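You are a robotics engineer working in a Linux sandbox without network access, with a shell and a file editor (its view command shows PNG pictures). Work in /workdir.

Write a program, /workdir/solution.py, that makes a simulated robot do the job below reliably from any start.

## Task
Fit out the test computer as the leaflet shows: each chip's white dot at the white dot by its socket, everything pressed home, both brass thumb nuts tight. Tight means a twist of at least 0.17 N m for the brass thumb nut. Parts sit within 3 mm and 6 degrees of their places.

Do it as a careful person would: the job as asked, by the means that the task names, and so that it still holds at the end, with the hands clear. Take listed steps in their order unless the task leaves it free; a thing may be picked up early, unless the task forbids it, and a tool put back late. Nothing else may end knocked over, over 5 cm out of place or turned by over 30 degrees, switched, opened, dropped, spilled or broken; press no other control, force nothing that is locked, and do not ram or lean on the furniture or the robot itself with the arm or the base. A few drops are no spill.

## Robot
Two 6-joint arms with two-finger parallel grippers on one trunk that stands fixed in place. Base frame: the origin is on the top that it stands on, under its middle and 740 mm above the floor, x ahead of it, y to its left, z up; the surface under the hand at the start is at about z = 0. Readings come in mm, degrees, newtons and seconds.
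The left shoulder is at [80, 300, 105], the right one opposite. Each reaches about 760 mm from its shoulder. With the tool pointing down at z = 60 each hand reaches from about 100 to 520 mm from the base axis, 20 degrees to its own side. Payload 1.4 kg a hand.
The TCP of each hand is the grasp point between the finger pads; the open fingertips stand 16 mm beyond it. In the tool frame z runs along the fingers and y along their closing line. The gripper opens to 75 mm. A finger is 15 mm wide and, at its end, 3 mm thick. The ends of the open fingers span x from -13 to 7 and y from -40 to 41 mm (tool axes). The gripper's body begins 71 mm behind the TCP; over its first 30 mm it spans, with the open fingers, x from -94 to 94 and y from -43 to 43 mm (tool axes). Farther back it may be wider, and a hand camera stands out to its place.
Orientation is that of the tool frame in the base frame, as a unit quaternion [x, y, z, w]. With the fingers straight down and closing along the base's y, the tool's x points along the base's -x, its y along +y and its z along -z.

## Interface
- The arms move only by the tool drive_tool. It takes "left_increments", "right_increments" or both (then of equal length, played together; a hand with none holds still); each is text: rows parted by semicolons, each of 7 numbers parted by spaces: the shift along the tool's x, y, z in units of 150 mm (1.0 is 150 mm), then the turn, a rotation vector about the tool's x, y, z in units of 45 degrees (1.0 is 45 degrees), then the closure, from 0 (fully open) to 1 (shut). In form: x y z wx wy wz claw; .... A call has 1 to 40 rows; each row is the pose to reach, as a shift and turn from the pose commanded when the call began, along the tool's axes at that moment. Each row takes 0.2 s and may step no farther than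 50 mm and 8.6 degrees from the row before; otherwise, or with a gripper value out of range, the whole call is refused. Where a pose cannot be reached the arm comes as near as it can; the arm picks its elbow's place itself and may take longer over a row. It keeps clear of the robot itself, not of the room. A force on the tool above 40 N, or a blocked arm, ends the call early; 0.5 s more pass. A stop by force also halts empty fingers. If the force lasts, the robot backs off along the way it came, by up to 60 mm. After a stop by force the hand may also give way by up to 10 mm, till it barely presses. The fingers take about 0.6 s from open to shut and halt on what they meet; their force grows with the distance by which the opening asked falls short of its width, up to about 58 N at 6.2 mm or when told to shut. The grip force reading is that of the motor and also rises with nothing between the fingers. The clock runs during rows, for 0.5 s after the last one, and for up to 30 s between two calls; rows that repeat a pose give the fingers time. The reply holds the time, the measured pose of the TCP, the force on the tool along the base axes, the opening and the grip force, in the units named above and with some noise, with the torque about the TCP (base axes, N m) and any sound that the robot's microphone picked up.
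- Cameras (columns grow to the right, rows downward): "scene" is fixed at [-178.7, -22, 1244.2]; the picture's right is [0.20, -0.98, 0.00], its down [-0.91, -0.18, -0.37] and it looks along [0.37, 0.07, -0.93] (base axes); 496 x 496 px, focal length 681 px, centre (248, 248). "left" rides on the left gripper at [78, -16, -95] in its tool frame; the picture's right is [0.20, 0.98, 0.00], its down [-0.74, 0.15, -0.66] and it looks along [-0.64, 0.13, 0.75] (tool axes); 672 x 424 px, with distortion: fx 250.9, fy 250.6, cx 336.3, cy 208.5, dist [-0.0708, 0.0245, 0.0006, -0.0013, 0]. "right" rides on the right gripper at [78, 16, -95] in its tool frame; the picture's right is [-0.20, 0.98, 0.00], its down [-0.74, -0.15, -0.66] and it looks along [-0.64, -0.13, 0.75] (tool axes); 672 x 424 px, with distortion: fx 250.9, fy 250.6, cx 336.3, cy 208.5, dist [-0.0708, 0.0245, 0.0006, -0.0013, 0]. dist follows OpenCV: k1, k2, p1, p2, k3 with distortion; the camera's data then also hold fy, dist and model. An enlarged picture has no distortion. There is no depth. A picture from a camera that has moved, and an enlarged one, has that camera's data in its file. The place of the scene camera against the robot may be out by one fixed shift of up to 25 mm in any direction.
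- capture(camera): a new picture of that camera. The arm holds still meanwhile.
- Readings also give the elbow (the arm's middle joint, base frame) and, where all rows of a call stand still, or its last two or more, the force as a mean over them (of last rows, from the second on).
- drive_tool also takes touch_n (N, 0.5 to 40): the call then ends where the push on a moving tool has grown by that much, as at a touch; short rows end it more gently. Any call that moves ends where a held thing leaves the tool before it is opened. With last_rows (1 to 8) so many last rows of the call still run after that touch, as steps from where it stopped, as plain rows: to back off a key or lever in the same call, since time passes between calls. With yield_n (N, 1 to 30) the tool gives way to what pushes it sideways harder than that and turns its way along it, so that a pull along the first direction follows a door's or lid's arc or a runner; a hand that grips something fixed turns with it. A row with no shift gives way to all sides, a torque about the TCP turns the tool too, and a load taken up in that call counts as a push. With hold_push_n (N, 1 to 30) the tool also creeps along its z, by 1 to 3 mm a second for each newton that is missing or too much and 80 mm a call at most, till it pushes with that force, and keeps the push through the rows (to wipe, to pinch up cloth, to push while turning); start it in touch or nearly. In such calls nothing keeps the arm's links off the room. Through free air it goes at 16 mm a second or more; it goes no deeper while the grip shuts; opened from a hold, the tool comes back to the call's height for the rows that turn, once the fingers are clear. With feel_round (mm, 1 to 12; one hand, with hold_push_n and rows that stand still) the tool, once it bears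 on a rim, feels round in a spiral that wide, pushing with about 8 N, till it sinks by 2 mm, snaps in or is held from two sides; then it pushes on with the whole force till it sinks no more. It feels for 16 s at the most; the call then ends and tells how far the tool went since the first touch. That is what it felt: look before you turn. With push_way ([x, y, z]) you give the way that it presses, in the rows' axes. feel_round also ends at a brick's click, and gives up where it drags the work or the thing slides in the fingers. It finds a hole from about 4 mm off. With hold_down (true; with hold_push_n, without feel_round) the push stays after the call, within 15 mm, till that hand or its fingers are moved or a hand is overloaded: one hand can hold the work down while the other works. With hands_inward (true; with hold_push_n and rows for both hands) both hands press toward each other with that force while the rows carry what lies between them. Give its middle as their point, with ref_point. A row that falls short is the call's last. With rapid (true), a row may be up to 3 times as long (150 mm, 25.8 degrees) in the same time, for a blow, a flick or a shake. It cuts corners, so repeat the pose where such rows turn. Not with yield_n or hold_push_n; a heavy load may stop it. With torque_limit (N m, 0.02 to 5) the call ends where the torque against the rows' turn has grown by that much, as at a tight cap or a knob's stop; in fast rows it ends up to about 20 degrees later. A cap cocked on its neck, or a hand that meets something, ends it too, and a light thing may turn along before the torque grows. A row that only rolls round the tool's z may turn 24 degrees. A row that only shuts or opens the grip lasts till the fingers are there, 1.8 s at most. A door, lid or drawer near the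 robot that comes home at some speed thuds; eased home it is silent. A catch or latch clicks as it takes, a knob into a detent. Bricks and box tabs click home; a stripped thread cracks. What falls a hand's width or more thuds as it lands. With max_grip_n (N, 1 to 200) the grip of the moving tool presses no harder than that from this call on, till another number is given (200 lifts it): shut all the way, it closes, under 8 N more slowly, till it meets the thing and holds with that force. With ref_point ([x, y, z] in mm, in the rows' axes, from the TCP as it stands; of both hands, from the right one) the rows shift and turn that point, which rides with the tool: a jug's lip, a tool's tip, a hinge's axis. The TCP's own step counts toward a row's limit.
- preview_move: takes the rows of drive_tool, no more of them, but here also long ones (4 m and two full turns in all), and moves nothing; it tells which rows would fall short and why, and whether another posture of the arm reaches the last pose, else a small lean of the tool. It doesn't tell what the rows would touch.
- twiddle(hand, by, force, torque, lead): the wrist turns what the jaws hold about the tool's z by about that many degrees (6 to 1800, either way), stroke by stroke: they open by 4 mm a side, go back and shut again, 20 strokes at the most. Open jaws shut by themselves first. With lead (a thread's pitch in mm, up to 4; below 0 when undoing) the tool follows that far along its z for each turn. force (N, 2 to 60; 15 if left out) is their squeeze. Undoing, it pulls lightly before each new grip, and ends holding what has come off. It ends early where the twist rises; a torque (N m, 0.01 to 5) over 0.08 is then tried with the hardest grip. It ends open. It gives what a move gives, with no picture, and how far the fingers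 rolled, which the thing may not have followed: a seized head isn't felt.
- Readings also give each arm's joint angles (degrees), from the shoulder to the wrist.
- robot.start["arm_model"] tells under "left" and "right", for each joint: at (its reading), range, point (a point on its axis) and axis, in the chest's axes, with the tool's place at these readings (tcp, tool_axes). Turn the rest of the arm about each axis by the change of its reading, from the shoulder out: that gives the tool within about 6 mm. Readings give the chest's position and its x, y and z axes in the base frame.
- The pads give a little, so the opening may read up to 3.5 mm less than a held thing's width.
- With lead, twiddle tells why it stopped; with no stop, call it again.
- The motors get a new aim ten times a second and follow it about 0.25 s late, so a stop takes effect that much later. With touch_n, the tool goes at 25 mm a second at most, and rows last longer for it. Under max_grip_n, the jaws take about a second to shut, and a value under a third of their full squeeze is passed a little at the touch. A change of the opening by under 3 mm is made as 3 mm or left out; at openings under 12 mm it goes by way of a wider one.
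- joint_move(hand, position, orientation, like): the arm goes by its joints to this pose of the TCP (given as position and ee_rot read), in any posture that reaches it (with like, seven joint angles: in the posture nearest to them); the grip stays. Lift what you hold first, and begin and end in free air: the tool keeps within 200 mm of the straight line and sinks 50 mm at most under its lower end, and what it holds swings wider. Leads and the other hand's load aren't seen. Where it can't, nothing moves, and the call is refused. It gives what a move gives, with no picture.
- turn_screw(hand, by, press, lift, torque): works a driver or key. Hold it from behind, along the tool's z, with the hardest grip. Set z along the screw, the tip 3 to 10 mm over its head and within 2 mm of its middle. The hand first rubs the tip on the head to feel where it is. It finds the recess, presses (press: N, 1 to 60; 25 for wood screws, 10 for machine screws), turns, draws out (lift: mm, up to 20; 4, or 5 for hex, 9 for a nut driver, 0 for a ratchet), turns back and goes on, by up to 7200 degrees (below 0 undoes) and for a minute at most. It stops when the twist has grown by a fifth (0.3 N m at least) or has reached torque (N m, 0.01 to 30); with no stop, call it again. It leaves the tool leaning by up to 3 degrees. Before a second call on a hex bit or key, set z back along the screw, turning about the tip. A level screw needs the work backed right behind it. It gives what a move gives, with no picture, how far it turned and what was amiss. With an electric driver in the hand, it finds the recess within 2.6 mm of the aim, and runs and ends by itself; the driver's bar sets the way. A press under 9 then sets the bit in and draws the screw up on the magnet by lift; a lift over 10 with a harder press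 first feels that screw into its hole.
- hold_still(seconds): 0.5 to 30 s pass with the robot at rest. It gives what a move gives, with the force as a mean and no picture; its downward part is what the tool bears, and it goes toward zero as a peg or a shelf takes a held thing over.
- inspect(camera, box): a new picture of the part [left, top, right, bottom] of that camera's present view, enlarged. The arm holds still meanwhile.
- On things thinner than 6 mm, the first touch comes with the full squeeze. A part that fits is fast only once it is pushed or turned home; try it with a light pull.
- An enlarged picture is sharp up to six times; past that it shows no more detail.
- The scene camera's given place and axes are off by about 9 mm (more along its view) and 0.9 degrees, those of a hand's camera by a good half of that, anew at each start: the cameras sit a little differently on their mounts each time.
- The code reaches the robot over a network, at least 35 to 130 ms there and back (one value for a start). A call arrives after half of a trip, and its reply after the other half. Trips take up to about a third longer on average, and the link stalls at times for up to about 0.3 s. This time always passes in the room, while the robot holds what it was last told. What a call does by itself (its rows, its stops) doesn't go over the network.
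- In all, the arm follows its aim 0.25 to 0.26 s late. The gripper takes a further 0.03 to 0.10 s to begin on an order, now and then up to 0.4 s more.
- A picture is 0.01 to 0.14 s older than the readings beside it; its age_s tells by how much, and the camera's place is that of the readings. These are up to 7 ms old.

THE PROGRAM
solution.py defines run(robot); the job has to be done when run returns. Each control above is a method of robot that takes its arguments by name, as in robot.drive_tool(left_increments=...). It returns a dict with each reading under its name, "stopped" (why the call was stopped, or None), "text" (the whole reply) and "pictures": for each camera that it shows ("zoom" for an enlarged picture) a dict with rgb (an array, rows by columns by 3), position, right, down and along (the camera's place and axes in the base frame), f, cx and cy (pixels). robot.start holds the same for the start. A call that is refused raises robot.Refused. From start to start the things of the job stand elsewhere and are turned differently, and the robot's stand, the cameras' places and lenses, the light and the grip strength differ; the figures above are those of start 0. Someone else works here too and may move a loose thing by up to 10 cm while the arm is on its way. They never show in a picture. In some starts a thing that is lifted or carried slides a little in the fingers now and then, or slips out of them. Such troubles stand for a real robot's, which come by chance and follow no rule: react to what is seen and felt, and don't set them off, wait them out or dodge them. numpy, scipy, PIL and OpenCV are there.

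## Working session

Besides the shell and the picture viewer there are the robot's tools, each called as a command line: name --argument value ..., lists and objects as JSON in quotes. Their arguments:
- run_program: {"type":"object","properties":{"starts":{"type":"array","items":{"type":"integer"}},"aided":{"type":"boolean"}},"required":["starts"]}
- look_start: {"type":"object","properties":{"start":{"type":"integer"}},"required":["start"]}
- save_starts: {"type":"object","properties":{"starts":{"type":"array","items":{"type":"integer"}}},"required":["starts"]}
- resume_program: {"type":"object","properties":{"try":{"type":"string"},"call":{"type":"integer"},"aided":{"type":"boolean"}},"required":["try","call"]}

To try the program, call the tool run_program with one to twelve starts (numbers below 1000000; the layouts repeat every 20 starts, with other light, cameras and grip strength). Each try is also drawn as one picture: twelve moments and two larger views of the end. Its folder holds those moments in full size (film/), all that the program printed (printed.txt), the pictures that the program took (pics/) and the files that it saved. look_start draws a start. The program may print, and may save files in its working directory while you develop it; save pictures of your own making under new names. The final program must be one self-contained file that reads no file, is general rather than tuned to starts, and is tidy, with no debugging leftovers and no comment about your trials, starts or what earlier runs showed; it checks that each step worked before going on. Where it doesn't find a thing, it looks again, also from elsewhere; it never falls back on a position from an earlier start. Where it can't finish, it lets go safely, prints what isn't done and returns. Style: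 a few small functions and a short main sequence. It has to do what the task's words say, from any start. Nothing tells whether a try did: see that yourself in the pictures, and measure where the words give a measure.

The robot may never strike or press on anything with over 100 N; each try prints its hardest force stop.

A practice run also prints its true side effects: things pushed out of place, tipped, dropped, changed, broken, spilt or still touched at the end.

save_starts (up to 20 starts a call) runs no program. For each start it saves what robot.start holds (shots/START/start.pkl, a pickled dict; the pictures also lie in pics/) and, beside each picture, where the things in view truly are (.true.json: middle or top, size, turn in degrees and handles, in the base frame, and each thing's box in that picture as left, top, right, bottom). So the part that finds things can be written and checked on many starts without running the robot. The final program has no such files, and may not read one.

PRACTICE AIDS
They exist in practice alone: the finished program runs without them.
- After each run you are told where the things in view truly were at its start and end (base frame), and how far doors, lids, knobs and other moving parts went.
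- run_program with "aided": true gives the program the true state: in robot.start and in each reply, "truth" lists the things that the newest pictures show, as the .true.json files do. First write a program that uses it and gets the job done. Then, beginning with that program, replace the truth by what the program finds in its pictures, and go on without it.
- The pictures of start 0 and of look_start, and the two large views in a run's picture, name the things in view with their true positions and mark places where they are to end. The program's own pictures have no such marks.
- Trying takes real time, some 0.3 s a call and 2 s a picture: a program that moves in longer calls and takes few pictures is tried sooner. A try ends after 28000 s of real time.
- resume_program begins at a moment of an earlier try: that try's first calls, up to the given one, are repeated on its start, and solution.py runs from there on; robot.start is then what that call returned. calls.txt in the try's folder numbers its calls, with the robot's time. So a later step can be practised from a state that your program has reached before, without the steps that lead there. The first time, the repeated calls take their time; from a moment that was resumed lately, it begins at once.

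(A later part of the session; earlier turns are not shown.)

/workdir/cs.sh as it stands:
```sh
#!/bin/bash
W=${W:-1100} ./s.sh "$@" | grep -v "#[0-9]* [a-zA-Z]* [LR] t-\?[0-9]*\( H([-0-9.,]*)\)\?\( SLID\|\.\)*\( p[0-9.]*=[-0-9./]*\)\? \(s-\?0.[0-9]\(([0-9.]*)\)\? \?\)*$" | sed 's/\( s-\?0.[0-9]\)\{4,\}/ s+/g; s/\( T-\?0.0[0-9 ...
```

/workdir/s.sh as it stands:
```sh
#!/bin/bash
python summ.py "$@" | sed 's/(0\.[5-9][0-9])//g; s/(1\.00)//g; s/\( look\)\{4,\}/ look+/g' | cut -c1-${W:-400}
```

run_program --starts '[0,1,3,6,7,9,10,11,14,15,16,28]' --aided true

```text
start 0: the program ran to its end; ended at 2349 s after 1111 calls; force stops 1, the hardest at 40 N; side effects: none; picture: runs/066_start0/film.png
truly, at the start (base frame, mm): card clamp bar middle [471.0, 128.0, 4.0], turned -160.0 degrees; processor chip middle [260.0, 240.0, 16.0], turned -68.0 degrees; video chip middle [328.0, 312.0, 16.0], turned 112.0 degrees; test rom chip middle [232.0, 308.0, 16.0], turned 112.0 degrees; test rom chip middle [276.0, 319.0, 16.0], turned -68.0 degrees; clock chip middle [338.0, 227.0, 9.0], turned 161.0 degrees; heat sink middle [466.0, 234.0, 6.0], turned -108.0 degrees; blade fuse middle [135.0, 266.0, 3.0], turned -176.0 degrees; blade fuse middle [367.0, 178.0, 3.0], turned -164.0 degrees; memory module middle [184.0, -258.0, 20.0], turned -79.0 degrees; memory module middle [211.0, -252.0, 20.0], turned -79.0 degrees; memory module middle [239.0, -247.0, 20.0], turned -79.0 degrees; memory module middle [266.0, -242.0, 20.0], turned -79.0 degrees; blue plug-in card middle [335.0, -229.0, 41.0], turned -79.0 degrees; yellow plug-in card middle [368.0, -222.0, 41.0], turned -79.0 degrees; red plug-in card middle [301.0, -235.0, 41.0], turned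 -79.0 degrees
truly, at the end (base frame, mm): card clamp bar middle [362.0, 85.0, 90.0], turned -90.0 degrees; processor chip middle [277.0, 118.0, 20.0], turned -90.0 degrees; video chip middle [277.0, 46.0, 20.0], turned -90.0 degrees; test rom chip middle [277.0, -67.0, 20.0], turned -89.0 degrees; test rom chip middle [277.0, -16.0, 20.0], turned -90.0 degrees; clock chip middle [237.0, 122.0, 23.0], turned -90.0 degrees; heat sink middle [277.0, 46.0, 29.0], turned -90.0 degrees; blade fuse middle [239.0, 14.0, 27.0], turned 90.0 degrees; blade fuse middle [239.0, 56.0, 27.0], turned -90.0 degrees; memory module middle [328.0, -38.0, 29.0], turned -90.0 degrees; memory module middle [352.0, -38.0, 29.0], turned -90.0 degrees; memory module middle [376.0, -38.0, 29.0], turned -90.0 degrees; memory module middle [400.0, -38.0, 29.0], turned -90.0 degrees; blue plug-in card middle [334.0, 85.0, 52.0], turned -90.0 degrees; yellow plug-in card middle [360.0, 85.0, 52.0], turned -90.0 degrees; red plug-in card middle [386.0, 85.0, 52.0], turned -90.0 degrees
steps done 18
calls 1111 robot s 2349 real 2233 (in calls 1510) cpu 234

start 1: the program ran to its end; ended at 2322 s after 1102 calls; force stops 0; side effects: none; picture: runs/066_start1/film.png
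truly, at the start (base frame, mm): card clamp bar middle [478.0, 422.0, 4.0], turned 16.0 degrees; processor chip middle [226.0, 520.0, 16.0], turned -89.0 degrees; video chip middle [315.0, 562.0, 16.0], turned 91.0 degrees; test rom chip middle [225.0, 594.0, 16.0], turned 91.0 degrees; test rom chip middle [270.0, 588.0, 16.0], turned -89.0 degrees; clock chip middle [271.0, 520.0, 18.0], turned -89.0 degrees; heat sink middle [453.0, 664.0, 6.0], turned -21.0 degrees; blade fuse middle [290.0, 693.0, 3.0], turned 10.0 degrees; blade fuse middle [359.0, 486.0, 6.0], turned 92.0 degrees; memory module middle [157.0, 103.0, 20.0], turned -97.0 degrees; memory module middle [185.0, 100.0, 20.0], turned -97.0 degrees; memory module middle [212.0, 97.0, 20.0], turned -97.0 degrees; memory module middle [240.0, 94.0, 20.0], turned -97.0 degrees; blue plug-in card middle [309.0, 86.0, 41.0], turned -97.0 degrees; yellow plug-in card middle [343.0, 82.0, 41.0], turned -97.0 degrees; red plug-in card middle [276.0, 90.0, 41.0], turned -97.0 degrees
truly, at the end (base frame, mm): card clamp bar middle [361.0, 385.0, 90.0], turned -90.0 degrees; processor chip middle [277.0, 418.0, 20.0], turned -90.0 degrees; video chip middle [277.0, 346.0, 20.0], turned -90.0 degrees; test rom chip middle [277.0, 284.0, 20.0], turned -90.0 degrees; test rom chip middle [277.0, 233.0, 20.0], turned -90.0 degrees; clock chip middle [237.0, 422.0, 23.0], turned -90.0 degrees; heat sink middle [277.0, 346.0, 29.0], turned -90.0 degrees; blade fuse middle [239.0, 314.0, 27.0], turned 90.0 degrees; blade fuse middle [239.0, 356.0, 27.0], turned -90.0 degrees; memory module middle [328.0, 262.0, 29.0], turned -90.0 degrees; memory module middle [376.0, 262.0, 29.0], turned -90.0 degrees; memory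 module middle [400.0, 262.0, 29.0], turned -90.0 degrees; memory module middle [352.0, 262.0, 29.0], turned -90.0 degrees; blue plug-in card middle [334.0, 385.0, 52.0], turned -90.0 degrees; yellow plug-in card middle [360.0, 385.0, 52.0], turned -90.0 degrees; red plug-in card middle [386.0, 385.0, 52.0], turned -90.0 degrees
steps done 18
calls 1102 robot s 2322 real 2079 (in calls 1349) cpu 233

start 3: the program ran to its end; ended at 2166 s after 1012 calls; force stops 0; side effects: none; picture: runs/066_start3/film.png
truly, at the start (base frame, mm): card clamp bar middle [488.0, 53.0, 4.0], turned 132.0 degrees; processor chip middle [203.0, 541.0, 16.0], turned -102.0 degrees; video chip middle [299.0, 563.0, 16.0], turned 78.0 degrees; test rom chip middle [217.0, 614.0, 16.0], turned 78.0 degrees; test rom chip middle [260.0, 598.0, 16.0], turned -102.0 degrees; clock chip middle [246.0, 531.0, 18.0], turned -102.0 degrees; heat sink middle [456.0, 429.0, 6.0], turned -64.0 degrees; blade fuse middle [165.0, 352.0, 3.0], turned -64.0 degrees; blade fuse middle [437.0, 571.0, 3.0], turned -161.0 degrees; memory module middle [164.0, 63.0, 20.0], turned -83.0 degrees; memory module middle [191.0, 67.0, 20.0], turned -83.0 degrees; memory module middle [219.0, 70.0, 20.0], turned -83.0 degrees; memory module middle [247.0, 74.0, 20.0], turned -83.0 degrees; blue plug-in card middle [316.0, 83.0, 41.0], turned -83.0 degrees; yellow plug-in card middle [350.0, 87.0, 41.0], turned -83.0 degrees; red plug-in card middle [282.0, 79.0, 41.0], turned -83.0 degrees
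truly, at the end (base frame, mm): card clamp bar middle [362.0, 386.0, 90.0], turned 90.0 degrees; processor chip middle [277.0, 418.0, 20.0], turned -90.0 degrees; video chip middle [277.0, 346.0, 20.0], turned -90.0 degrees; test rom chip middle [277.0, 233.0, 20.0], turned -90.0 degrees; test rom chip middle [277.0, 284.0, 20.0], turned -90.0 degrees; clock chip middle [237.0, 422.0, 23.0], turned -90.0 degrees; heat sink middle [277.0, 346.0, 29.0], turned 90.0 degrees; blade fuse middle [239.0, 314.0, 27.0], turned -90.0 degrees; blade fuse middle [239.0, 356.0, 27.0], turned -90.0 degrees; memory module middle [400.0, 262.0, 29.0], turned -90.0 degrees; memory module middle [376.0, 262.0, 29.0], turned -90.0 degrees; memory module middle [352.0, 262.0, 29.0], turned -90.0 degrees; memory module middle [328.0, 262.0, 29.0], turned -90.0 degrees; blue plug-in card middle [334.0, 385.0, 52.0], turned -90.0 degrees; yellow plug-in card middle [360.0, 385.0, 52.0], turned -90.0 degrees; red plug-in card middle [386.0, 385.0, 52.0], turned -90.0 degrees
steps done 18
calls 1012 robot s 2166 real 2033 (in calls 1332) cpu 218

start 6: the program ran to its end; ended at 2374 s after 1157 calls; force stops 2, the hardest at 40 N; side effects: none; picture: runs/066_start6/film.png
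truly, at the start (base frame, mm): card clamp bar middle [451.0, 63.0, 4.0], turned 2.0 degrees; processor chip middle [203.0, 226.0, 16.0], turned -93.0 degrees; video chip middle [295.0, 262.0, 16.0], turned 87.0 degrees; test rom chip middle [207.0, 300.0, 16.0], turned 87.0 degrees; test rom chip middle [251.0, 290.0, 16.0], turned -93.0 degrees; clock chip middle [248.0, 222.0, 18.0], turned -93.0 degrees; heat sink middle [459.0, 330.0, 6.0], turned 49.0 degrees; blade fuse middle [147.0, 27.0, 3.0], turned 143.0 degrees; blade fuse middle [151.0, 112.0, 3.0], turned 65.0 degrees; memory module middle [146.0, -208.0, 20.0], turned -89.0 degrees; memory module middle [174.0, -208.0, 20.0], turned -89.0 degrees; memory module middle [202.0, -208.0, 20.0], turned -89.0 degrees; memory module middle [230.0, -208.0, 20.0], turned -89.0 degrees; blue plug-in card middle [300.0, -207.0, 41.0], turned -89.0 degrees; yellow plug-in card middle [334.0, -207.0, 41.0], turned -89.0 degrees; red plug-in card middle [266.0, -207.0, 41.0], turned -89.0 degrees
truly, at the end (base frame, mm): card clamp bar middle [361.0, 86.0, 90.0], turned 90.0 degrees; processor chip middle [277.0, 118.0, 20.0], turned -90.0 degrees; test rom chip middle [277.0, -67.0, 20.0], turned -90.0 degrees; test rom chip middle [277.0, -16.0, 20.0], turned -90.0 degrees; clock chip middle [237.0, 122.0, 23.0], turned -89.0 degrees; heat sink middle [277.0, 46.0, 29.0], turned -90.0 degrees; blade fuse middle [239.0, 56.0, 27.0], turned 90.0 degrees; blade fuse middle [239.0, 14.0, 27.0], turned -90.0 degrees; memory module middle [328.0, -38.0, 29.0], turned -90.0 degrees; memory module middle [352.0, -37.0, 29.0], turned -90.0 degrees; memory module middle [376.0, -38.0, 29.0], turned -90.0 degrees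; memory module middle [400.0, -38.0, 29.0], turned -90.0 degrees; blue plug-in card middle [334.0, 85.0, 52.0], turned -90.0 degrees; yellow plug-in card middle [360.0, 85.0, 52.0], turned -90.0 degrees; red plug-in card middle [386.0, 85.0, 52.0], turned -90.0 degrees; brass thumb nut middle [410.0, 85.0, 101.0], turned -137.0 degrees
steps done 18
calls 1157 robot s 2374 real 2239 (in calls 1495) cpu 239

start 7: the program ran to its end; ended at 2586 s after 1218 calls; force stops 0; side effects: none; picture: runs/066_start7/film.png
truly, at the start (base frame, mm): card clamp bar middle [471.0, 41.0, 4.0], turned -23.0 degrees; processor chip middle [243.0, 260.0, 16.0], turned -87.0 degrees; video chip middle [331.0, 305.0, 16.0], turned 93.0 degrees; test rom chip middle [240.0, 334.0, 16.0], turned 93.0 degrees; test rom chip middle [285.0, 329.0, 16.0], turned -87.0 degrees; clock chip middle [312.0, 244.0, 19.0], turned 154.0 degrees; heat sink middle [475.0, 259.0, 6.0], turned 94.0 degrees; blade fuse middle [180.0, 313.0, 3.0], turned -113.0 degrees; blade fuse middle [92.0, 89.0, 3.0], turned 68.0 degrees; memory module middle [202.0, -192.0, 20.0], turned -98.0 degrees; memory module middle [230.0, -195.0, 20.0], turned -98.0 degrees; memory module middle [257.0, -199.0, 20.0], turned -98.0 degrees; memory module middle [285.0, -203.0, 20.0], turned -98.0 degrees; blue plug-in card middle [354.0, -212.0, 41.0], turned -98.0 degrees; yellow plug-in card middle [388.0, -217.0, 41.0], turned -98.0 degrees; red plug-in card middle [321.0, -208.0, 41.0], turned -98.0 degrees
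truly, at the end (base frame, mm): card clamp bar middle [362.0, 85.0, 90.0], turned 90.0 degrees; processor chip middle [277.0, 118.0, 20.0], turned -90.0 degrees; video chip middle [277.0, 46.0, 20.0], turned -90.0 degrees; test rom chip middle [277.0, -67.0, 20.0], turned -90.0 degrees; test rom chip middle [277.0, -16.0, 20.0], turned -90.0 degrees; clock chip middle [237.0, 122.0, 23.0], turned -90.0 degrees; heat sink middle [277.0, 46.0, 29.0], turned -90.0 degrees; blade fuse middle [239.0, 14.0, 27.0], turned -90.0 degrees; blade fuse middle [239.0, 56.0, 27.0], turned -90.0 degrees; memory module middle [328.0, -38.0, 29.0], turned -90.0 degrees; memory module middle [352.0, -37.0, 29.0], turned -90.0 degrees; memory module middle [376.0, -37.0, 29.0], turned -90.0 degrees; memory module middle [400.0, -38.0, 29.0], turned -90.0 degrees; blue plug-in card middle [334.0, 85.0, 52.0], turned -90.0 degrees; yellow plug-in card middle [360.0, 85.0, 52.0], turned -90.0 degrees; red plug-in card middle [386.0, 86.0, 52.0], turned -90.0 degrees
steps done 18
calls 1218 robot s 2586 real 2419 (in calls 1643) cpu 261

start 9: the program ran to its end; ended at 2419 s after 1162 calls; force stops 0; side effects: none; picture: runs/066_start9/film.png
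truly, at the start (base frame, mm): card clamp bar middle [466.0, 159.0, 4.0], turned 174.0 degrees; processor chip middle [240.0, 222.0, 16.0], turned -90.0 degrees; video chip middle [330.0, 263.0, 16.0], turned 90.0 degrees; test rom chip middle [240.0, 296.0, 16.0], turned 90.0 degrees; test rom chip middle [285.0, 289.0, 16.0], turned -90.0 degrees; clock chip middle [285.0, 221.0, 18.0], turned -90.0 degrees; heat sink middle [340.0, 380.0, 6.0], turned 10.0 degrees; blade fuse middle [363.0, 181.0, 3.0], turned -69.0 degrees; memory module middle [208.0, -200.0, 20.0], turned -102.0 degrees; memory module middle [235.0, -206.0, 20.0], turned -102.0 degrees; memory module middle [262.0, -211.0, 20.0], turned -102.0 degrees; blue plug-in card middle [331.0, -225.0, 41.0], turned -102.0 degrees; yellow plug-in card middle [364.0, -232.0, 41.0], turned -102.0 degrees; red plug-in card middle [297.0, -219.0, 41.0], turned -102.0 degrees; brass thumb nut middle [456.0, -41.0, 7.0], turned 53.0 degrees; brass thumb nut middle [453.0, -93.0, 7.0], turned -10.0 degrees
truly, at the end (base frame, mm): card clamp bar middle [361.0, 85.0, 90.0], turned -90.0 degrees; processor chip middle [276.0, 118.0, 20.0], turned -90.0 degrees; video chip middle [277.0, 46.0, 20.0], turned -90.0 degrees; clock chip middle [236.0, 122.0, 23.0], turned -90.0 degrees; heat sink middle [277.0, 46.0, 29.0], turned -90.0 degrees; blade fuse middle [239.0, 56.0, 27.0], turned 90.0 degrees; blade fuse middle [239.0, 14.0, 27.0], turned -90.0 degrees; memory module middle [352.0, -38.0, 29.0], turned -90.0 degrees; memory module middle [376.0, -37.0, 29.0], turned -90.0 degrees; memory module middle [400.0, -37.0, 29.0], turned -90.0 degrees; blue plug-in card middle [333.0, 86.0, 52.0], turned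 -90.0 degrees; yellow plug-in card middle [359.0, 86.0, 52.0], turned -90.0 degrees; red plug-in card middle [385.0, 86.0, 52.0], turned -90.0 degrees; brass thumb nut middle [312.0, 86.0, 101.0], turned 68.0 degrees; brass thumb nut middle [410.0, 86.0, 101.0], turned 66.0 degrees; chip holder middle [314.0, 256.0, 8.0], turned -90.0 degrees
steps done 18
calls 1162 robot s 2419 real 2277 (in calls 1498) cpu 264

start 10: the program ran to its end; ended at 3043 s after 1613 calls; force stops 0; side effects: none; picture: runs/066_start10/film.png
truly, at the start (base frame, mm): card clamp bar middle [467.0, 375.0, 4.0], turned 6.0 degrees; processor chip middle [123.0, 545.0, 16.0], turned -96.0 degrees; video chip middle [217.0, 575.0, 16.0], turned 84.0 degrees; test rom chip middle [131.0, 618.0, 16.0], turned 84.0 degrees; test rom chip middle [175.0, 606.0, 16.0], turned -96.0 degrees; clock chip middle [168.0, 539.0, 18.0], turned -96.0 degrees; heat sink middle [132.0, 379.0, 6.0], turned 172.0 degrees; blade fuse middle [134.0, 691.0, 3.0], turned -45.0 degrees; blade fuse middle [227.0, 492.0, 4.0], turned -166.0 degrees; memory module middle [181.0, 64.0, 20.0], turned -86.0 degrees; memory module middle [209.0, 66.0, 20.0], turned -86.0 degrees; memory module middle [237.0, 68.0, 20.0], turned -86.0 degrees; memory module middle [265.0, 71.0, 20.0], turned -86.0 degrees; blue plug-in card middle [334.0, 76.0, 41.0], turned -86.0 degrees; yellow plug-in card middle [368.0, 78.0, 41.0], turned -86.0 degrees; red plug-in card middle [301.0, 73.0, 41.0], turned -86.0 degrees
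truly, at the end (base frame, mm): card clamp bar middle [467.0, 375.0, 4.0], turned 6.0 degrees; processor chip middle [277.0, 418.0, 20.0], turned -90.0 degrees; test rom chip middle [277.0, 233.0, 20.0], turned -90.0 degrees; test rom chip middle [277.0, 284.0, 20.0], turned -90.0 degrees; clock chip middle [237.0, 422.0, 23.0], turned -90.0 degrees; heat sink middle [277.0, 346.0, 29.0], turned -90.0 degrees; blade fuse middle [239.0, 314.0, 27.0], turned -90.0 degrees; blade fuse middle [239.0, 356.0, 27.0], turned 90.0 degrees; memory module middle [400.0, 262.0, 29.0], turned -90.0 degrees; memory module middle [376.0, 262.0, 29.0], turned -90.0 degrees; memory module middle [362.0, 260.0, 24.0], turned -90.0 degrees; memory module middle [119.0, 19.0, 2.0], turned -118.0 degrees; blue plug-in card middle [334.0, 76.0, 41.0], turned -86.0 degrees; yellow plug-in card middle [368.0, 78.0, 41.0], turned -86.0 degrees; red plug-in card middle [301.0, 73.0, 41.0], turned -86.0 degrees; brass thumb nut middle [450.0, 245.0, 7.0], turned -74.0 degrees
stopped the memory module can't be fitted (the memory module does not go in)
steps done 10
calls 1613 robot s 3043 real 3106 (in calls 2150) cpu 425

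start 11: the program ran to its end; ended at 2641 s after 1220 calls; force stops 0; side effects: none; picture: runs/066_start11/film.png
truly, at the start (base frame, mm): card clamp bar middle [83.0, 100.0, 4.0], turned 127.0 degrees; processor chip middle [172.0, 376.0, 16.0], turned -83.0 degrees; video chip middle [257.0, 427.0, 16.0], turned 97.0 degrees; test rom chip middle [164.0, 449.0, 16.0], turned 97.0 degrees; test rom chip middle [209.0, 448.0, 16.0], turned -83.0 degrees; clock chip middle [217.0, 380.0, 18.0], turned -83.0 degrees; heat sink middle [413.0, 299.0, 6.0], turned -165.0 degrees; blade fuse middle [-23.0, 412.0, 3.0], turned -52.0 degrees; blade fuse middle [126.0, 233.0, 3.0], turned 89.0 degrees; memory module middle [167.0, -54.0, 20.0], turned -108.0 degrees; memory module middle [194.0, -63.0, 20.0], turned -108.0 degrees; memory module middle [221.0, -71.0, 20.0], turned -108.0 degrees; memory module middle [247.0, -80.0, 20.0], turned -108.0 degrees; blue plug-in card middle [314.0, -101.0, 41.0], turned -108.0 degrees; yellow plug-in card middle [346.0, -111.0, 41.0], turned -108.0 degrees; red plug-in card middle [281.0, -91.0, 41.0], turned -108.0 degrees
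truly, at the end (base frame, mm): card clamp bar middle [311.0, 235.0, 90.0], turned -90.0 degrees; processor chip middle [227.0, 268.0, 20.0], turned -90.0 degrees; test rom chip middle [227.0, 134.0, 20.0], turned -90.0 degrees; test rom chip middle [227.0, 83.0, 20.0], turned -90.0 degrees; clock chip middle [187.0, 272.0, 23.0], turned -90.0 degrees; heat sink middle [227.0, 196.0, 29.0], turned 90.0 degrees; blade fuse middle [189.0, 164.0, 27.0], turned -90.0 degrees; blade fuse middle [189.0, 206.0, 27.0], turned -90.0 degrees; memory module middle [350.0, 113.0, 29.0], turned -90.0 degrees; memory module middle [326.0, 112.0, 29.0], turned -90.0 degrees; memory module middle [302.0, 112.0, 29.0], turned -90.0 degrees; memory module middle [278.0, 112.0, 29.0], turned -90.0 degrees; blue plug-in card middle [284.0, 236.0, 52.0], turned -90.0 degrees; yellow plug-in card middle [310.0, 235.0, 52.0], turned -90.0 degrees; red plug-in card middle [336.0, 236.0, 52.0], turned -90.0 degrees; brass thumb nut middle [360.0, 235.0, 101.0], turned 101.0 degrees
steps done 18
calls 1220 robot s 2640 real 2388 (in calls 1462) cpu 320

start 14: the program ran to its end; ended at 2290 s after 1051 calls; force stops 0; side effects: none; picture: runs/066_start14/film.png
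truly, at the start (base frame, mm): card clamp bar middle [453.0, 345.0, 4.0], turned 1.0 degrees; processor chip middle [180.0, 481.0, 16.0], turned -83.0 degrees; video chip middle [264.0, 532.0, 16.0], turned 97.0 degrees; test rom chip middle [171.0, 554.0, 16.0], turned 97.0 degrees; test rom chip middle [217.0, 553.0, 16.0], turned -83.0 degrees; clock chip middle [246.0, 465.0, 12.0], turned 102.0 degrees; heat sink middle [471.0, 219.0, 6.0], turned -169.0 degrees; blade fuse middle [479.0, 481.0, 3.0], turned 45.0 degrees; blade fuse middle [352.0, 514.0, 9.0], turned -11.0 degrees; memory module middle [121.0, 72.0, 20.0], turned -111.0 degrees; memory module middle [147.0, 62.0, 20.0], turned -111.0 degrees; memory module middle [173.0, 52.0, 20.0], turned -111.0 degrees; memory module middle [199.0, 42.0, 20.0], turned -111.0 degrees; blue plug-in card middle [264.0, 18.0, 41.0], turned -111.0 degrees; yellow plug-in card middle [296.0, 6.0, 41.0], turned -111.0 degrees; red plug-in card middle [232.0, 30.0, 41.0], turned -111.0 degrees
truly, at the end (base frame, mm): card clamp bar middle [362.0, 335.0, 90.0], turned -90.0 degrees; processor chip middle [277.0, 368.0, 20.0], turned -90.0 degrees; test rom chip middle [277.0, 234.0, 20.0], turned -90.0 degrees; test rom chip middle [277.0, 183.0, 20.0], turned -90.0 degrees; clock chip middle [237.0, 372.0, 23.0], turned -90.0 degrees; heat sink middle [277.0, 296.0, 29.0], turned 90.0 degrees; blade fuse middle [239.0, 307.0, 27.0], turned 90.0 degrees; blade fuse middle [239.0, 265.0, 27.0], turned 90.0 degrees; memory module middle [328.0, 212.0, 29.0], turned -90.0 degrees; blue plug-in card middle [334.0, 336.0, 52.0], turned -90.0 degrees; yellow plug-in card middle [360.0, 335.0, 52.0], turned -90.0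 degrees; red plug-in card middle [386.0, 335.0, 52.0], turned -90.0 degrees; brass thumb nut middle [410.0, 335.0, 101.0], turned 2.0 degrees; brass thumb nut middle [312.0, 335.0, 101.0], turned 0.0 degrees; test computer board middle [315.0, 280.0, 51.0], turned -90.0 degrees; control panel middle [355.0, -188.0, 28.0], turned 0.0 degrees
steps done 18
calls 1051 robot s 2290 real 2134 (in calls 1347) cpu 247

start 15: the program ran to its end; ended at 2720 s after 1307 calls; force stops 1, the hardest at 40 N; side effects: none; picture: runs/066_start15/film.png
truly, at the start (base frame, mm): card clamp bar middle [151.0, 489.0, 4.0], turned -139.0 degrees; processor chip middle [245.0, 593.0, 16.0], turned -106.0 degrees; video chip middle [343.0, 607.0, 16.0], turned 74.0 degrees; test rom chip middle [265.0, 664.0, 16.0], turned 74.0 degrees; test rom chip middle [307.0, 645.0, 16.0], turned -106.0 degrees; clock chip middle [288.0, 580.0, 18.0], turned -106.0 degrees; heat sink middle [137.0, 336.0, 6.0], turned 92.0 degrees; blade fuse middle [474.0, 453.0, 3.0], turned 146.0 degrees; blade fuse middle [415.0, 595.0, 9.0], turned 28.0 degrees; memory module middle [108.0, 87.0, 20.0], turned -95.0 degrees; memory module middle [136.0, 85.0, 20.0], turned -95.0 degrees; memory module middle [163.0, 82.0, 20.0], turned -95.0 degrees; memory module middle [191.0, 80.0, 20.0], turned -95.0 degrees; blue plug-in card middle [261.0, 74.0, 41.0], turned -95.0 degrees; yellow plug-in card middle [295.0, 71.0, 41.0], turned -95.0 degrees; red plug-in card middle [227.0, 77.0, 41.0], turned -95.0 degrees
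truly, at the end (base frame, mm): card clamp bar middle [361.0, 386.0, 90.0], turned 90.0 degrees; processor chip middle [277.0, 418.0, 20.0], turned -90.0 degrees; video chip middle [277.0, 346.0, 20.0], turned -90.0 degrees; test rom chip middle [277.0, 233.0, 20.0], turned -90.0 degrees; test rom chip middle [277.0, 284.0, 20.0], turned -90.0 degrees; clock chip middle [237.0, 422.0, 23.0], turned -90.0 degrees; heat sink middle [277.0, 346.0, 29.0], turned -90.0 degrees; blade fuse middle [239.0, 314.0, 27.0], turned 90.0 degrees; blade fuse middle [239.0, 356.0, 27.0], turned -90.0 degrees; blue plug-in card middle [334.0, 385.0, 52.0], turned -90.0 degrees; yellow plug-in card middle [360.0, 385.0, 52.0], turned -90.0 degrees; red plug-in card middle [386.0, 385.0, 52.0], turned -90.0 degrees; brass thumb nut middle [410.0, 385.0, 101.0], turned -171.0 degrees; brass thumb nut middle [312.0, 385.0, 101.0], turned 129.0 degrees; test computer board middle [315.0, 330.0, 51.0], turned -90.0 degrees; arcade stick case middle [295.0, -400.0, 29.0], turned -90.0 degrees
steps done 18
calls 1307 robot s 2720 real 2587 (in calls 1761) cpu 297

start 16: the program ran to its end; ended at 2701 s after 1291 calls; force stops 1, the hardest at 40 N; side effects: none; picture: runs/066_start16/film.png
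truly, at the start (base frame, mm): card clamp bar middle [477.0, 44.0, 4.0], turned 1.0 degrees; processor chip middle [233.0, 204.0, 16.0], turned -86.0 degrees; video chip middle [320.0, 251.0, 16.0], turned 94.0 degrees; test rom chip middle [228.0, 278.0, 16.0], turned 94.0 degrees; test rom chip middle [273.0, 274.0, 16.0], turned -86.0 degrees; clock chip middle [278.0, 206.0, 18.0], turned -86.0 degrees; heat sink middle [384.0, 363.0, 6.0], turned -144.0 degrees; blade fuse middle [482.0, -5.0, 11.0], turned 159.0 degrees; blade fuse middle [447.0, 106.0, 3.0], turned 5.0 degrees; memory module middle [166.0, -205.0, 20.0], turned -85.0 degrees; memory module middle [194.0, -202.0, 20.0], turned -85.0 degrees; memory module middle [222.0, -200.0, 20.0], turned -85.0 degrees; memory module middle [250.0, -197.0, 20.0], turned -85.0 degrees; blue plug-in card middle [319.0, -191.0, 41.0], turned -85.0 degrees; yellow plug-in card middle [353.0, -187.0, 41.0], turned -85.0 degrees; red plug-in card middle [285.0, -194.0, 41.0], turned -85.0 degrees
truly, at the end (base frame, mm): card clamp bar middle [360.0, 85.0, 90.0], turned 90.0 degrees; processor chip middle [276.0, 118.0, 20.0], turned -90.0 degrees; video chip middle [276.0, 46.0, 20.0], turned -90.0 degrees; test rom chip middle [277.0, -67.0, 20.0], turned -89.0 degrees; test rom chip middle [277.0, -16.0, 20.0], turned -90.0 degrees; clock chip middle [236.0, 122.0, 22.0], turned -90.0 degrees; heat sink middle [276.0, 46.0, 29.0], turned 90.0 degrees; blade fuse middle [239.0, 14.0, 27.0], turned 90.0 degrees; blade fuse middle [238.0, 56.0, 27.0], turned -90.0 degrees; memory module middle [328.0, -37.0, 29.0], turned -90.0 degrees; memory module middle [352.0, -38.0, 29.0], turned -90.0 degrees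; memory module middle [376.0, -37.0, 29.0], turned -90.0 degrees; memory module middle [400.0, -37.0, 29.0], turned -90.0 degrees; blue plug-in card middle [333.0, 85.0, 52.0], turned -90.0 degrees; yellow plug-in card middle [359.0, 85.0, 52.0], turned -90.0 degrees; red plug-in card middle [385.0, 86.0, 52.0], turned -90.0 degrees
steps done 18
calls 1291 robot s 2701 real 2465 (in calls 1655) cpu 284

start 28: the program ran to its end; ended at 932 s after 390 calls; force stops 0; side effects: none; picture: runs/066_start28/film.png
truly, at the start (base frame, mm): card clamp bar middle [472.0, 277.0, 4.0], turned 11.0 degrees; processor chip middle [240.0, 422.0, 16.0], turned -90.0 degrees; video chip middle [330.0, 463.0, 16.0], turned 90.0 degrees; test rom chip middle [240.0, 496.0, 16.0], turned 90.0 degrees; test rom chip middle [285.0, 489.0, 16.0], turned -90.0 degrees; clock chip middle [305.0, 407.0, 12.0], turned 106.0 degrees; heat sink middle [463.0, 471.0, 6.0], turned -91.0 degrees; blade fuse middle [328.0, 574.0, 3.0], turned -137.0 degrees; blade fuse middle [273.0, 568.0, 3.0], turned 95.0 degrees; memory module middle [218.0, -53.0, 20.0], turned -76.0 degrees; memory module middle [245.0, -46.0, 20.0], turned -76.0 degrees; memory module middle [272.0, -40.0, 20.0], turned -76.0 degrees; memory module middle [300.0, -33.0, 20.0], turned -76.0 degrees; blue plug-in card middle [367.0, -17.0, 41.0], turned -76.0 degrees; yellow plug-in card middle [400.0, -9.0, 41.0], turned -76.0 degrees; red plug-in card middle [334.0, -25.0, 41.0], turned -76.0 degrees
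truly, at the end (base frame, mm): card clamp bar middle [472.0, 277.0, 4.0], turned 11.0 degrees; processor chip middle [277.0, 318.0, 20.0], turned -90.0 degrees; video chip middle [277.0, 246.0, 20.0], turned -90.0 degrees; test rom chip middle [277.0, 184.0, 20.0], turned -90.0 degrees; test rom chip middle [277.0, 133.0, 20.0], turned -90.0 degrees; clock chip middle [237.0, 322.0, 23.0], turned -90.0 degrees; heat sink middle [463.0, 471.0, 6.0], turned -91.0 degrees; blade fuse middle [328.0, 574.0, 3.0], turned -137.0 degrees; blade fuse middle [273.0, 568.0, 3.0], turned 95.0 degrees; memory module middle [218.0, -53.0, 20.0], turned -76.0 degrees; memory module middle [245.0, -46.0, 20.0], turned -76.0 degrees; memory module middle [272.0, -40.0, 20.0], turned -76.0 degrees; memory module middle [300.0, -33.0, 20.0], turned -76.0 degrees; blue plug-in card middle [367.0, -17.0, 41.0], turned -76.0 degrees; yellow plug-in card middle [400.0, -9.0, 41.0], turned -76.0 degrees; red plug-in card middle [334.0, -25.0, 41.0], turned -76.0 degrees
stopped the fuse can't be fitted (the fuse is not where it was)
steps done 5
calls 390 robot s 932 real 1853 (in calls 399) cpu 616
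```

```bash
cd /workdir; ./cs.sh '066_*' | sed 's/\( s-\?[0-9.]*\)\{6,\}/ s+/g' | cut -c1-700
```

```text
== 066_start0
195 #3 ROM L t-10.. <stopped in row 10 (left hand):@214> s-0.2
262 #5 fuse L t-0 D(1.9,1.7) D(0.1,1.4) D(0.2,-0.5) H(0.6,-0.0,-0.9) stood-108 H(-0.1,-0.9,-0.4) stood-49 H(-1.3,0.0,-4.8) stood-5 H(0.0,-0.1,0.0).. p20=0.7/5.5 s0.1
350 #6 fuse L(DRAG) t0 look look R(relay) t-38 D(1.8,2.6) D(0.4,-0.3) R t-0 D(2.7,1.4) D(0.1,-0.4) H(-0.3,-0.2,2.6) stood-90 H(0.2,-0.9,2.8) stood-33 H(-0.0,-0.2,0.2)... p20=0.7/5.8 s0.6
450 #7 heat L t-0 D(0.3,0.3).. s-0.6
627 #12 red R t-38 H(-1.0,1.1,-0.4)....... p26=3.9/2.8 H(-0.3,-0.3,-0.2)... p30=3.7/3.7 H(0.2,-0.1,0.2).... p30=0.5/6.0 s-0.7
838 #16 thumb L t-30 D(-0.6,-0.2) H(-1.4,1.9,-2.8)... p-4=6.5 strokeleft..21 s+ T0+ s0.2 T0+ T0.16 T0.40 s-0.1 T0.34
990 #17 thumb R t-30 D(0.3,2.2) H(-1.1,1.6,3.7)... p-4=5.5 strokeleft..29 s+ T0.18 T0.58 s0.1 T0.22 T0.48
== 066_start1
281 #5 fuse L(DRAG) t21 look look L(relay) t-0 L t-15 D(0.7,0.6) H(0.1,-0.2,1.6) stood-60 H(-0.1,-0.1,-2.7) stood-3 H(-0.1,0.8,-0.2)... p20=-1.0/5.3 s0.3 L t-0 H(0.3,-0.0,0.4) SLID... p20=1.0/5.2 s-0.1
402 #6 fuse L(relay) t-38 !!@411 Lost('the fuse is not where it was') look+ L(relay) t-38 D(0.1,1.1) L t-0 D(2.4,1.8) D(0.1,0.5) H(-0.2,-0.3,0.3)? stood-97 H(0.2,-0.5,2.9) stood-40 H(-12.3,-15.2,-50.7) stood51 H(0.7,6.4,1.6) stood-2 H(0.1,0.0,0.3) SLID... p20=-1.1/5.4 s-0.1
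542 #7 heat L(relay) t-30 D(0.6,2.0) L t-0 D(-1.5,-0.5).. s-0.6
866 #16 thumb L t-0 D(0.1,0.3) H(1.5,0.9,4.0) SLID... p-4=6.9 strokeleft..29 s+ T0.35 s-0.2 T0.38
979 #17 thumb L t-0 D(-0.1,0.2) H(0.1,0.2,0.1)?... p-4=5.4 strokeleft..29 s+ T0+ T0.18 s-0.3 T0.43 s-0.3 T0.36
== 066_start10
278 #5 fuse L(DRAG) t22 look look L(relay) t-0 D(1.9,1.8) D(0.2,0.6) L t-0 D(2.6,2.1) D(0.3,1.2) H(0.3,0.7,1.3) stood-88 H(-1.3,-0.5,-11.4)? stood-17 H(4.0,-0.2,19.7) stood-20 H(0.6,-0.1,2.2) stood-2 H(-0.3,0.8,-1.3)... p20=-0.4/5.0 s0.3 L t-0 H(0.0,-0.7,-0.1) SLID... p20=0.7/5.6 s-0.1
436 #6 fuse L(relay) t-46 D(0.4,1.0) L t-0 D(1.5,1.2) H(0.9,-0.1,-1.0) stood-88 H(-0.2,0.9,-0.4) stood-28 H(0.2,-0.3,-0.4).. p20=1.0/5.5 s0.4
504 #7 heat L(relay) t20 D(-1.8,-1.2) L t-0 D(-0.7,-0.1).. s-0.7
619 #10 memor L t-0 H(0.5,-1.1,-0.3) SLID. <stopped in row 1 (left hand): @639> !!@639 Lost('the memory module is not where it was') look+ L t-10 H(0.8,-0.5,-0.6)....... p22=6.7/0.8 H(0.1,-0.0,-0.0).... p26=6.6/1.2 H(-0.2,-0.3,-0.5)...... p26=8.4/0.2 H(0.1,0.2,0.2).... p26=7.8/-0.0 H(0.1,0.1,-0.0)...... p26=7.8/-0.0 H(-0.3,0.1,-0.4)... p26=9.8/0.4 H(0.2,-0.2,-0.0)....... p26=6.4/0.1 H(-0.1,-0.2,-0.3).. p26=7.3/0.5 !!@880 Trouble('the memory module does not go in') H(0.0,0.2,0.2).... p22=6.2/0.3 H(0.1,-0.1,0.0)...... p26=7.8/0.3 H(-0.4,-0.1,-0.5)... p26=7.6/0.2 H(-0.0,0.0,-0.1).... p26=8.0/0.1 H(-0.1,-0.5,-0.7)....... p26=8.4/0.2 H(-0.1,0.2,-0.1).... p26=8.2/0.2 H(-0.2,0.4,-0.2).... p26=8.0/0
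== 066_start11
283 #5 fuse L(DRAG) t-0 look look L t-0 D(2.5,2.5) D(0.3,0.2) H(-6.3,-1.9,1.3) stood-69 <stopped in row 3 (left hand): @333> !!@333 Lost('the fuse is not where it was') look+ L(relay) t-30 !!@365 Lost('the fuse is not where it was') look look L(DRAG) t-5 look look L(relay) t-30 !!@399 Lost('the fuse is not where it was') look look L(DRAG) t-0 look look L(relay) t-20 D(1.5,2.3) D(0.1,1.1) L t-0 D(3.4,2.5) D(0.0,0.3) H(-0.5,-0.1,0.2) stood-67 H(-5.9,-5.9,3.3) stood-11 H(7.5,4.7,6.5) stood-6 H(-2.0,-2.4,0.1)?.. <None@523> SLID p20=-9.7/8.7 s0.8
532 #6 fuse L(DRAG) t30 !!@535 Trouble('the arm was stopped on its way') <None@537> L(DRAG) t30 look look look L(relay) t10 D(2.9,0.7) L t-0 D(2.3,1.5) D(0.3,0.6) H(-0.0,-0.2,-0.0)? stood-87 H(-3.2,-0.1,-10.1) stood-37 H(-1.0,-0.6,-2.1) stood-2 H(1.6,0.3,0.6)?.. p20=0.3/5.4 s-0.0
654 #7 heat L t-10 D(-0.5,1.4)... s-0.6
990 #16 thumb L t-0 D(0.1,0.7) H(1.1,1.2,0.1)?... p-4=8.0 strokeleft..29 s+ T0.34 s0.5 T0.28
1109 #17 thumb L t-15 D(-0.4,0.4) H(-1.8,1.0,-0.4).. SLID p-4=7.7 strokeleft..29 s+ T0.32 s0.2 T0.31
== 066_start14
258 #5 fuse L t-0 H(2.8,-2.6,-4.6) stood-92 <stopped in row 4 (left hand): @282> !!@282 Lost('the fuse is not where it was') look look L(relay) t10 D(1.8,0.8) L t-0 D(1.7,0.9) H(0.4,-0.1,2.2) stood-85 H(-0.9,-0.2,0.3) stood-25 H(0.2,-0.1,-3.9).. p20=0.9/5.7 s0.1 L t-10 H(-0.5,-0.5,-2.6) SLID.. p20=3.5/4.7 s0.5
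389 #6 fuse L(relay) t-15 L t-0 !!@407 Lost('the fuse is not where it was') look look L t-0 D(1.2,0.6) H(-0.1,-0.4,1.6) stood-86 H(-0.1,-0.4,-1.5) stood-27 H(0.1,-0.0,0.5) SLID.. SLID. p20=-1.5/5.9 s0.3
473 #7 heat L t-15 D(0.0,1.3)... s-0.4
669 #12 red L t-0 H(-1.7,-0.2,-0.5)... p26=8.7/-0.4 H(0.1,-0.6,0.2)... p30=1.4/6.0 s0.1
822 #16 thumb L t-10 D(-0.1,0.2) H(-0.5,1.3,2.5)... p-4=4.9 strokeleft..29 s+ T0.28 s0.2 T0.49
937 #17 thumb L t-0 D(0.2,0.4) H(0.1,0.5,-0.2)... p-4=5.9 strokeleft..29 s+ T0.22 T0.27 s0.1 T0.45
== 066_start15
265 #5 fuse L(relay) t10 L t-0 D(1.5,1.3) D(0.1,-0.7) H(1.0,-0.6,-0.6) stood-78 H(-0.8,-0.7,-2.0) stood-20 H(-0.2,0.1,-0.9) SLID.. SLID. p20=-1.9/5.7 s0.2 L t-0 H(0.1,-0.5,0.4) SLID.. p20=0.7/4.9 s0.0
375 #6 fuse L(relay) t-30 !!@385 Lost('the fuse is not where it was') look look L(DRAG) t0 look look L t-0 D(1.9,1.1) H(0.2,-0.5,1.2) stood-99 H(-24.7,-11.7,-91.4) stood52 H(12.4,2.0,43.2) stood-43 H(1.1,0.6,3.0) stood-3 H(0.3,-0.6,-0.2). SLID... p20=-0.9/5.1 s0.2
501 #7 heat L(DRAG) t15 look look L(relay) t30 D(-1.8,-1.1) L t-0 D(-1.5,1.8)... s-0.6
636 #10 memor L t-0 H(-2.2,-2.5,0.2) SLID... p22=3.5/0.5 H(1.3,-2.5,0.8)... p26=0.8/4.7 s0.3
801 #14 blue L t-0 H(0.4,0.1,-0.0) SLID... p26=11.0/0.1 H(0.3,0.9,-0.3).. SLID p30=6.1/6.2 H(3.2,1.8,1.0). SLID..... p30=14.7/0.1 H(2.6,4.6,3.6) SLID. <stopped in row 3 (left hand): @890> !!@890 Trouble('the hand met something') H(-0.2,4.2,1.8) SLID.... p26=10.2/0.3 H(0.1,1.2,-0.1)... p30=9.1/0.0 H(0.8,1.3,-0.3).. p30=9.7/0.3 H(-0.8,0.8,-0.5)... p30=9.0/0.5 H(2.7,-0.1,1.5)... p30=9.6/0.2 H(-2.1,-0.2,-0.3)?... p30=2.3/6.3 s-0.2
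1029 #16 thumb L t-10 D(-0.8,-0.5) H(-0.4,11.7,-4.7)... p-4=5.7 strokeleft..29 s4.8 s4.4 s4.4 s4.5 T0+ s+ T0+ T0.12 s-0.4 T0.40 s-0.4 T0.30
1169 #17 thumb L t-0 D(0.3,1.2) H(-0.2,0.7,0.8)... p-4=5.7 strokeleft..29 s+ T0+ s-0.1 T0+ T0.18 T0.29 s-0.6 T0.41
== 066_start16
314 #5 fuse L(DRAG) t0 look+ L t-0 D(0.6,1.5) D(-0.2,0.1) H(5.6,-1.0,-2.8)? stood-107 H(1.1,-0.5,-0.8) stood-48 H(-1.1,0.4,-4.4) stood-4 H(0.1,0.0,0.5)?.. p20=-0.0/5.8 s0.1
444 #6 fuse L(relay) t-30 L t-0 D(2.5,2.3) D(0.1,0.1) H(-5.7,1.9,-2.8) stood-85 H(-1.0,0.9,-10.4) stood-15 H(-2.3,-2.0,-0.5) SLID... p20=5.4/0.2 H(-3.4,-6.4,-0.8) SLID.. p24=4.6/0.1 H(1.7,-2.9,-1.2).. p24=0.2/5.5 s-0.0
561 #7 heat L(relay) t-30 D(-0.6,0.3) L t-0 D(-0.7,1.1).... s-0.6
829 #13 yello R t-30 H(0.4,0.7,0.5).. <stopped in row 32 (right hand)@855> p26=1.4/7.5 s0.0
902 #15 clamp L t-30 !!@912 Lost('the clamp bar is not where it was') look look L t-38 H(-1.2,1.5,-0.8)... p3.0=0.5/-0.2 s0.4
953 #16 thumb L t-30 D(-1.1,-2.1) H(-2.9,2.9,-4.1)... p-4=5.2 strokeleft..17 s+ T0+ T0.15 T0.32 s0.4 T0.24 T0.07 <stopped in row 5 (left hand): @1119> T0+ s0.4 T0.19 T0.03 <stopped in row 5 (left hand): @1133> T0+ s0.5 T0.23 T0.29
1148 #17 thumb R t-30 D(-0.6,1.3) H(-1.8,1.8,-2.1)... SLID p-4=5.9 strokeleft..29 s+ <stopped in row 14 (left hand):@1256> s0.8 <stopped in row 15 (left hand):@1264> s0.9 <stopped in row 13 (left hand):@1272> s0.9 T0.32 s0.7 T0.33
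== 066_start28
108 #0 proce L t-0... s3.2 s3.1 !!@143 Trouble('the processor is not home') L t-0.. s-0.1
287 #4 clock L t10 !!@297 Trouble('the fingers do not get round the clock chip') L t10 SLID.. s0.2
331 #5 fuse !!@331 Lost('the fuse is not where it was') look look !!@340 Lost('the fuse is not where it was') look look !!@350 Lost('the fuse is not where it was') look look !!@359 Lost('the fuse is not where it was') look look !!@368 Lost('the fuse is not where it was') look look !!@378 Lost('the fuse is not where it was') look look !!@388 Lost('the fuse is not where it was')
== 066_start3
247 #5 fuse L t-0 !!@255 Lost('the fuse is not where it was') look look L(relay) t-20 D(0.4,2.0) D(-0.2,-0.3) L t-0 D(2.2,1.6) D(0.4,0.7) H(-0.1,0.3,1.0) stood-77 H(0.3,-0.5,-0.1) stood-17 H(-0.6,-0.8,-2.0). SLID. SLID. p20=-0.5/5.9 s-0.0 L t-0 H(0.6,0.2,0.1).. p20=0.3/6.0 s0.2
373 #6 fuse L(relay) t27 D(3.6,1.2) L t-15 D(1.2,2.7) D(-0.2,0.1) H(0.1,0.0,-0.7) stood-62 H(-0.4,-0.4,-4.0) stood-6 H(-0.1,-0.2,-0.1).... p20=-0.7/5.8 s0.1
452 #7 heat L t-0 D(-0.8,0.3).. s-0.6
768 #16 thumb L t-10 D(-0.6,0.1) H(-0.8,0.5,-0.9).... p-4=5.7 strokeleft..29 s+ T0+ s-0.3 T0.24 s-0.4 T0.20 T0.39
892 #17 thumb L t-0 D(-0.2,0.4) H(-0.4,0.6,-0.3)... p-4=5.2 strokeleft..29 s+ T0+ T0.10 T0.16 T0.30 s-0.5 T0.42
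== 066_start6
282 #5 fuse L t-0 D(2.7,2.2) D(0.2,-0.0) H(-5.5,0.0,-0.0) stood-67 <stopped in row 3 (left hand): @318> !!@318 Lost('the fuse is not where it was') look+ R t-0 D(1.9,1.1) H(-0.2,-0.2,1.4) stood-69 H(0.0,-0.8,0.8) stood-10 H(0.1,0.0,1.7)... SLID p20=-11.8/5.1 s0.6
397 #6 fuse L(DRAG) t1 look look look R(relay) t-30 <stopped in row 1 (right hand):@431> !!@432 Lost('the fuse is not where it was') look+ R(relay) t-30 R t-0 D(2.7,2.1) D(-0.2,0.0) H(0.2,-0.3,1.6) stood-89 H(0.1,-1.0,3.6) stood-33 H(0.3,0.3,0.6)... p20=0.4/5.5 s0.6
533 #7 heat L t-0 D(-1.0,-0.5).. s-0.5
709 #12 red R t-30 H(-0.7,0.2,-0.5).... <stopped in row 32 (right hand)@743> p26=0.8/6.4 s0.2
865 #16 thumb R t-38 D(0.1,1.3) H(-3.2,2.9,-2.2).... p-4=6.0 strokeleft..21 s+ T0+ s0.0 T0+ T0.21 s-0.3 T0.24 T0.41 s-0.4 T0.13 T0.25
1033 #17 thumb R t-30 D(0.0,0.8) H(-2.9,2.9,-2.7)... p-4=4.8 strokeleft..29 s+ T0+ T0.16 T0.38 s0.1 T0.13 T0.34
== 066_start7
233 #4 clock L t20... s1.5 s1.5 !!@267 Trouble('the clock chip is not home') L t-0.. s-0.2
299 #5 fuse R t-0 D(2.5,1.9) D(0.2,1.1) H(-0.2,-0.3,1.9) stood-89 H(0.5,-0.9,3.8) stood-33 H(1.5,-0.4,5.7) stood-6 H(0.2,-0.1,0.9) SLID... p20=4.4/-0.2 H(0.3,-4.0,1.2) SLID... p24=5.3/0.0 H(-0.1,-3.2,0.8). SLID.. p24=5.1/0.1 H(-0.3,-3.2,-0.5)? SLID... p24=-1.6/5.3 s0.0
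433 #6 fuse L(relay) t-0 D(-1.6,-1.9) D(-0.1,0.0) L t-0 D(1.5,1.2) H(1.3,-0.2,-1.8) stood-89 H(-1.0,-1.3,-1.4) stood-30 H(-3.3,-0.3,-11.3) stood-11 H(-0.3,0.4,-0.8).. p20=0.2/5.0 s0.0
525 #7 heat L t-0 D(0.4,1.8)... s-0.6
705 #12 red R t-38 H(-0.8,0.0,-0.5)... p26=3.9/3.8 H(-0.2,-0.3,-0.2)... p30=4.4/3.8 H(-0.2,-0.1,-0.2)... p30=4.5/3.7 H(-0.0,-0.2,0.0)... p30=0.9/7.4 s-0.2
916 #16 thumb R t-38 D(0.9,2.2) H(-4.1,4.1,-2.2) SLID.... p-4=6.5 strokeleft..21 s+ T0+ s0.1 T0.24 s0.0 T0.26
1074 #17 thumb R t-30 D(-0.8,1.1) H(-1.4,1.4,-0.1).. SLID.. p-4=15.5 H(-2.5,1.5,0.1)... p-4=6.1 strokeleft..29 s+ T0.29 s0.2 T0.51
== 066_start9
278 #5 fuse L(DRAG) t15 look look L t15 D(1.6,1.8) D(0.4,1.1) H(-0.1,-0.6,4.1) stood-57 H(1.7,-1.6,8.4) stood-8 H(-0.1,-0.0,-0.3).. p20=0.3/5.8 s0.7
352 #6 fuse L(relay) t-15 !!@364 Trouble('the fingers do not get round the fuse') L(DRAG) t7 look look L(relay) t-10 D(0.3,0.4) L t-0 D(1.8,2.5) D(0.1,0.5) H(-0.1,0.1,0.3) stood-97 H(0.1,-1.0,-1.2) stood-38 H(-1.5,0.7,-7.7) stood-8 H(0.1,-0.0,2.3).. p20=-0.1/5.2 s-0.1
484 #7 heat L(relay) t-38 D(-1.1,-0.3) L t-0 D(-0.8,-0.6)... s-0.6
680 #12 red R t-30 H(-0.3,-0.3,-0.1).... p26=0.1/6.0 s-2.7 s-0.9
842 #16 thumb L t-38 D(-1.3,-2.2) H(-0.6,0.8,-1.3)... p-4=6.0 strokeleft..17 s+ T0+ T0.15 T0.32 s0.4 T0.38
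1002 #17 thumb R t-30 !!@1012 Lost('the thumb nut is not where it was') look look R t-38 D(0.3,1.8) H(-3.3,-1.1,0.5)?... p-4=10.9 H(-5.4,4.9,-1.9).... p-4=5.7 strokeleft..29 s+ T0.15 T0.34 s0.3 T0.46
```

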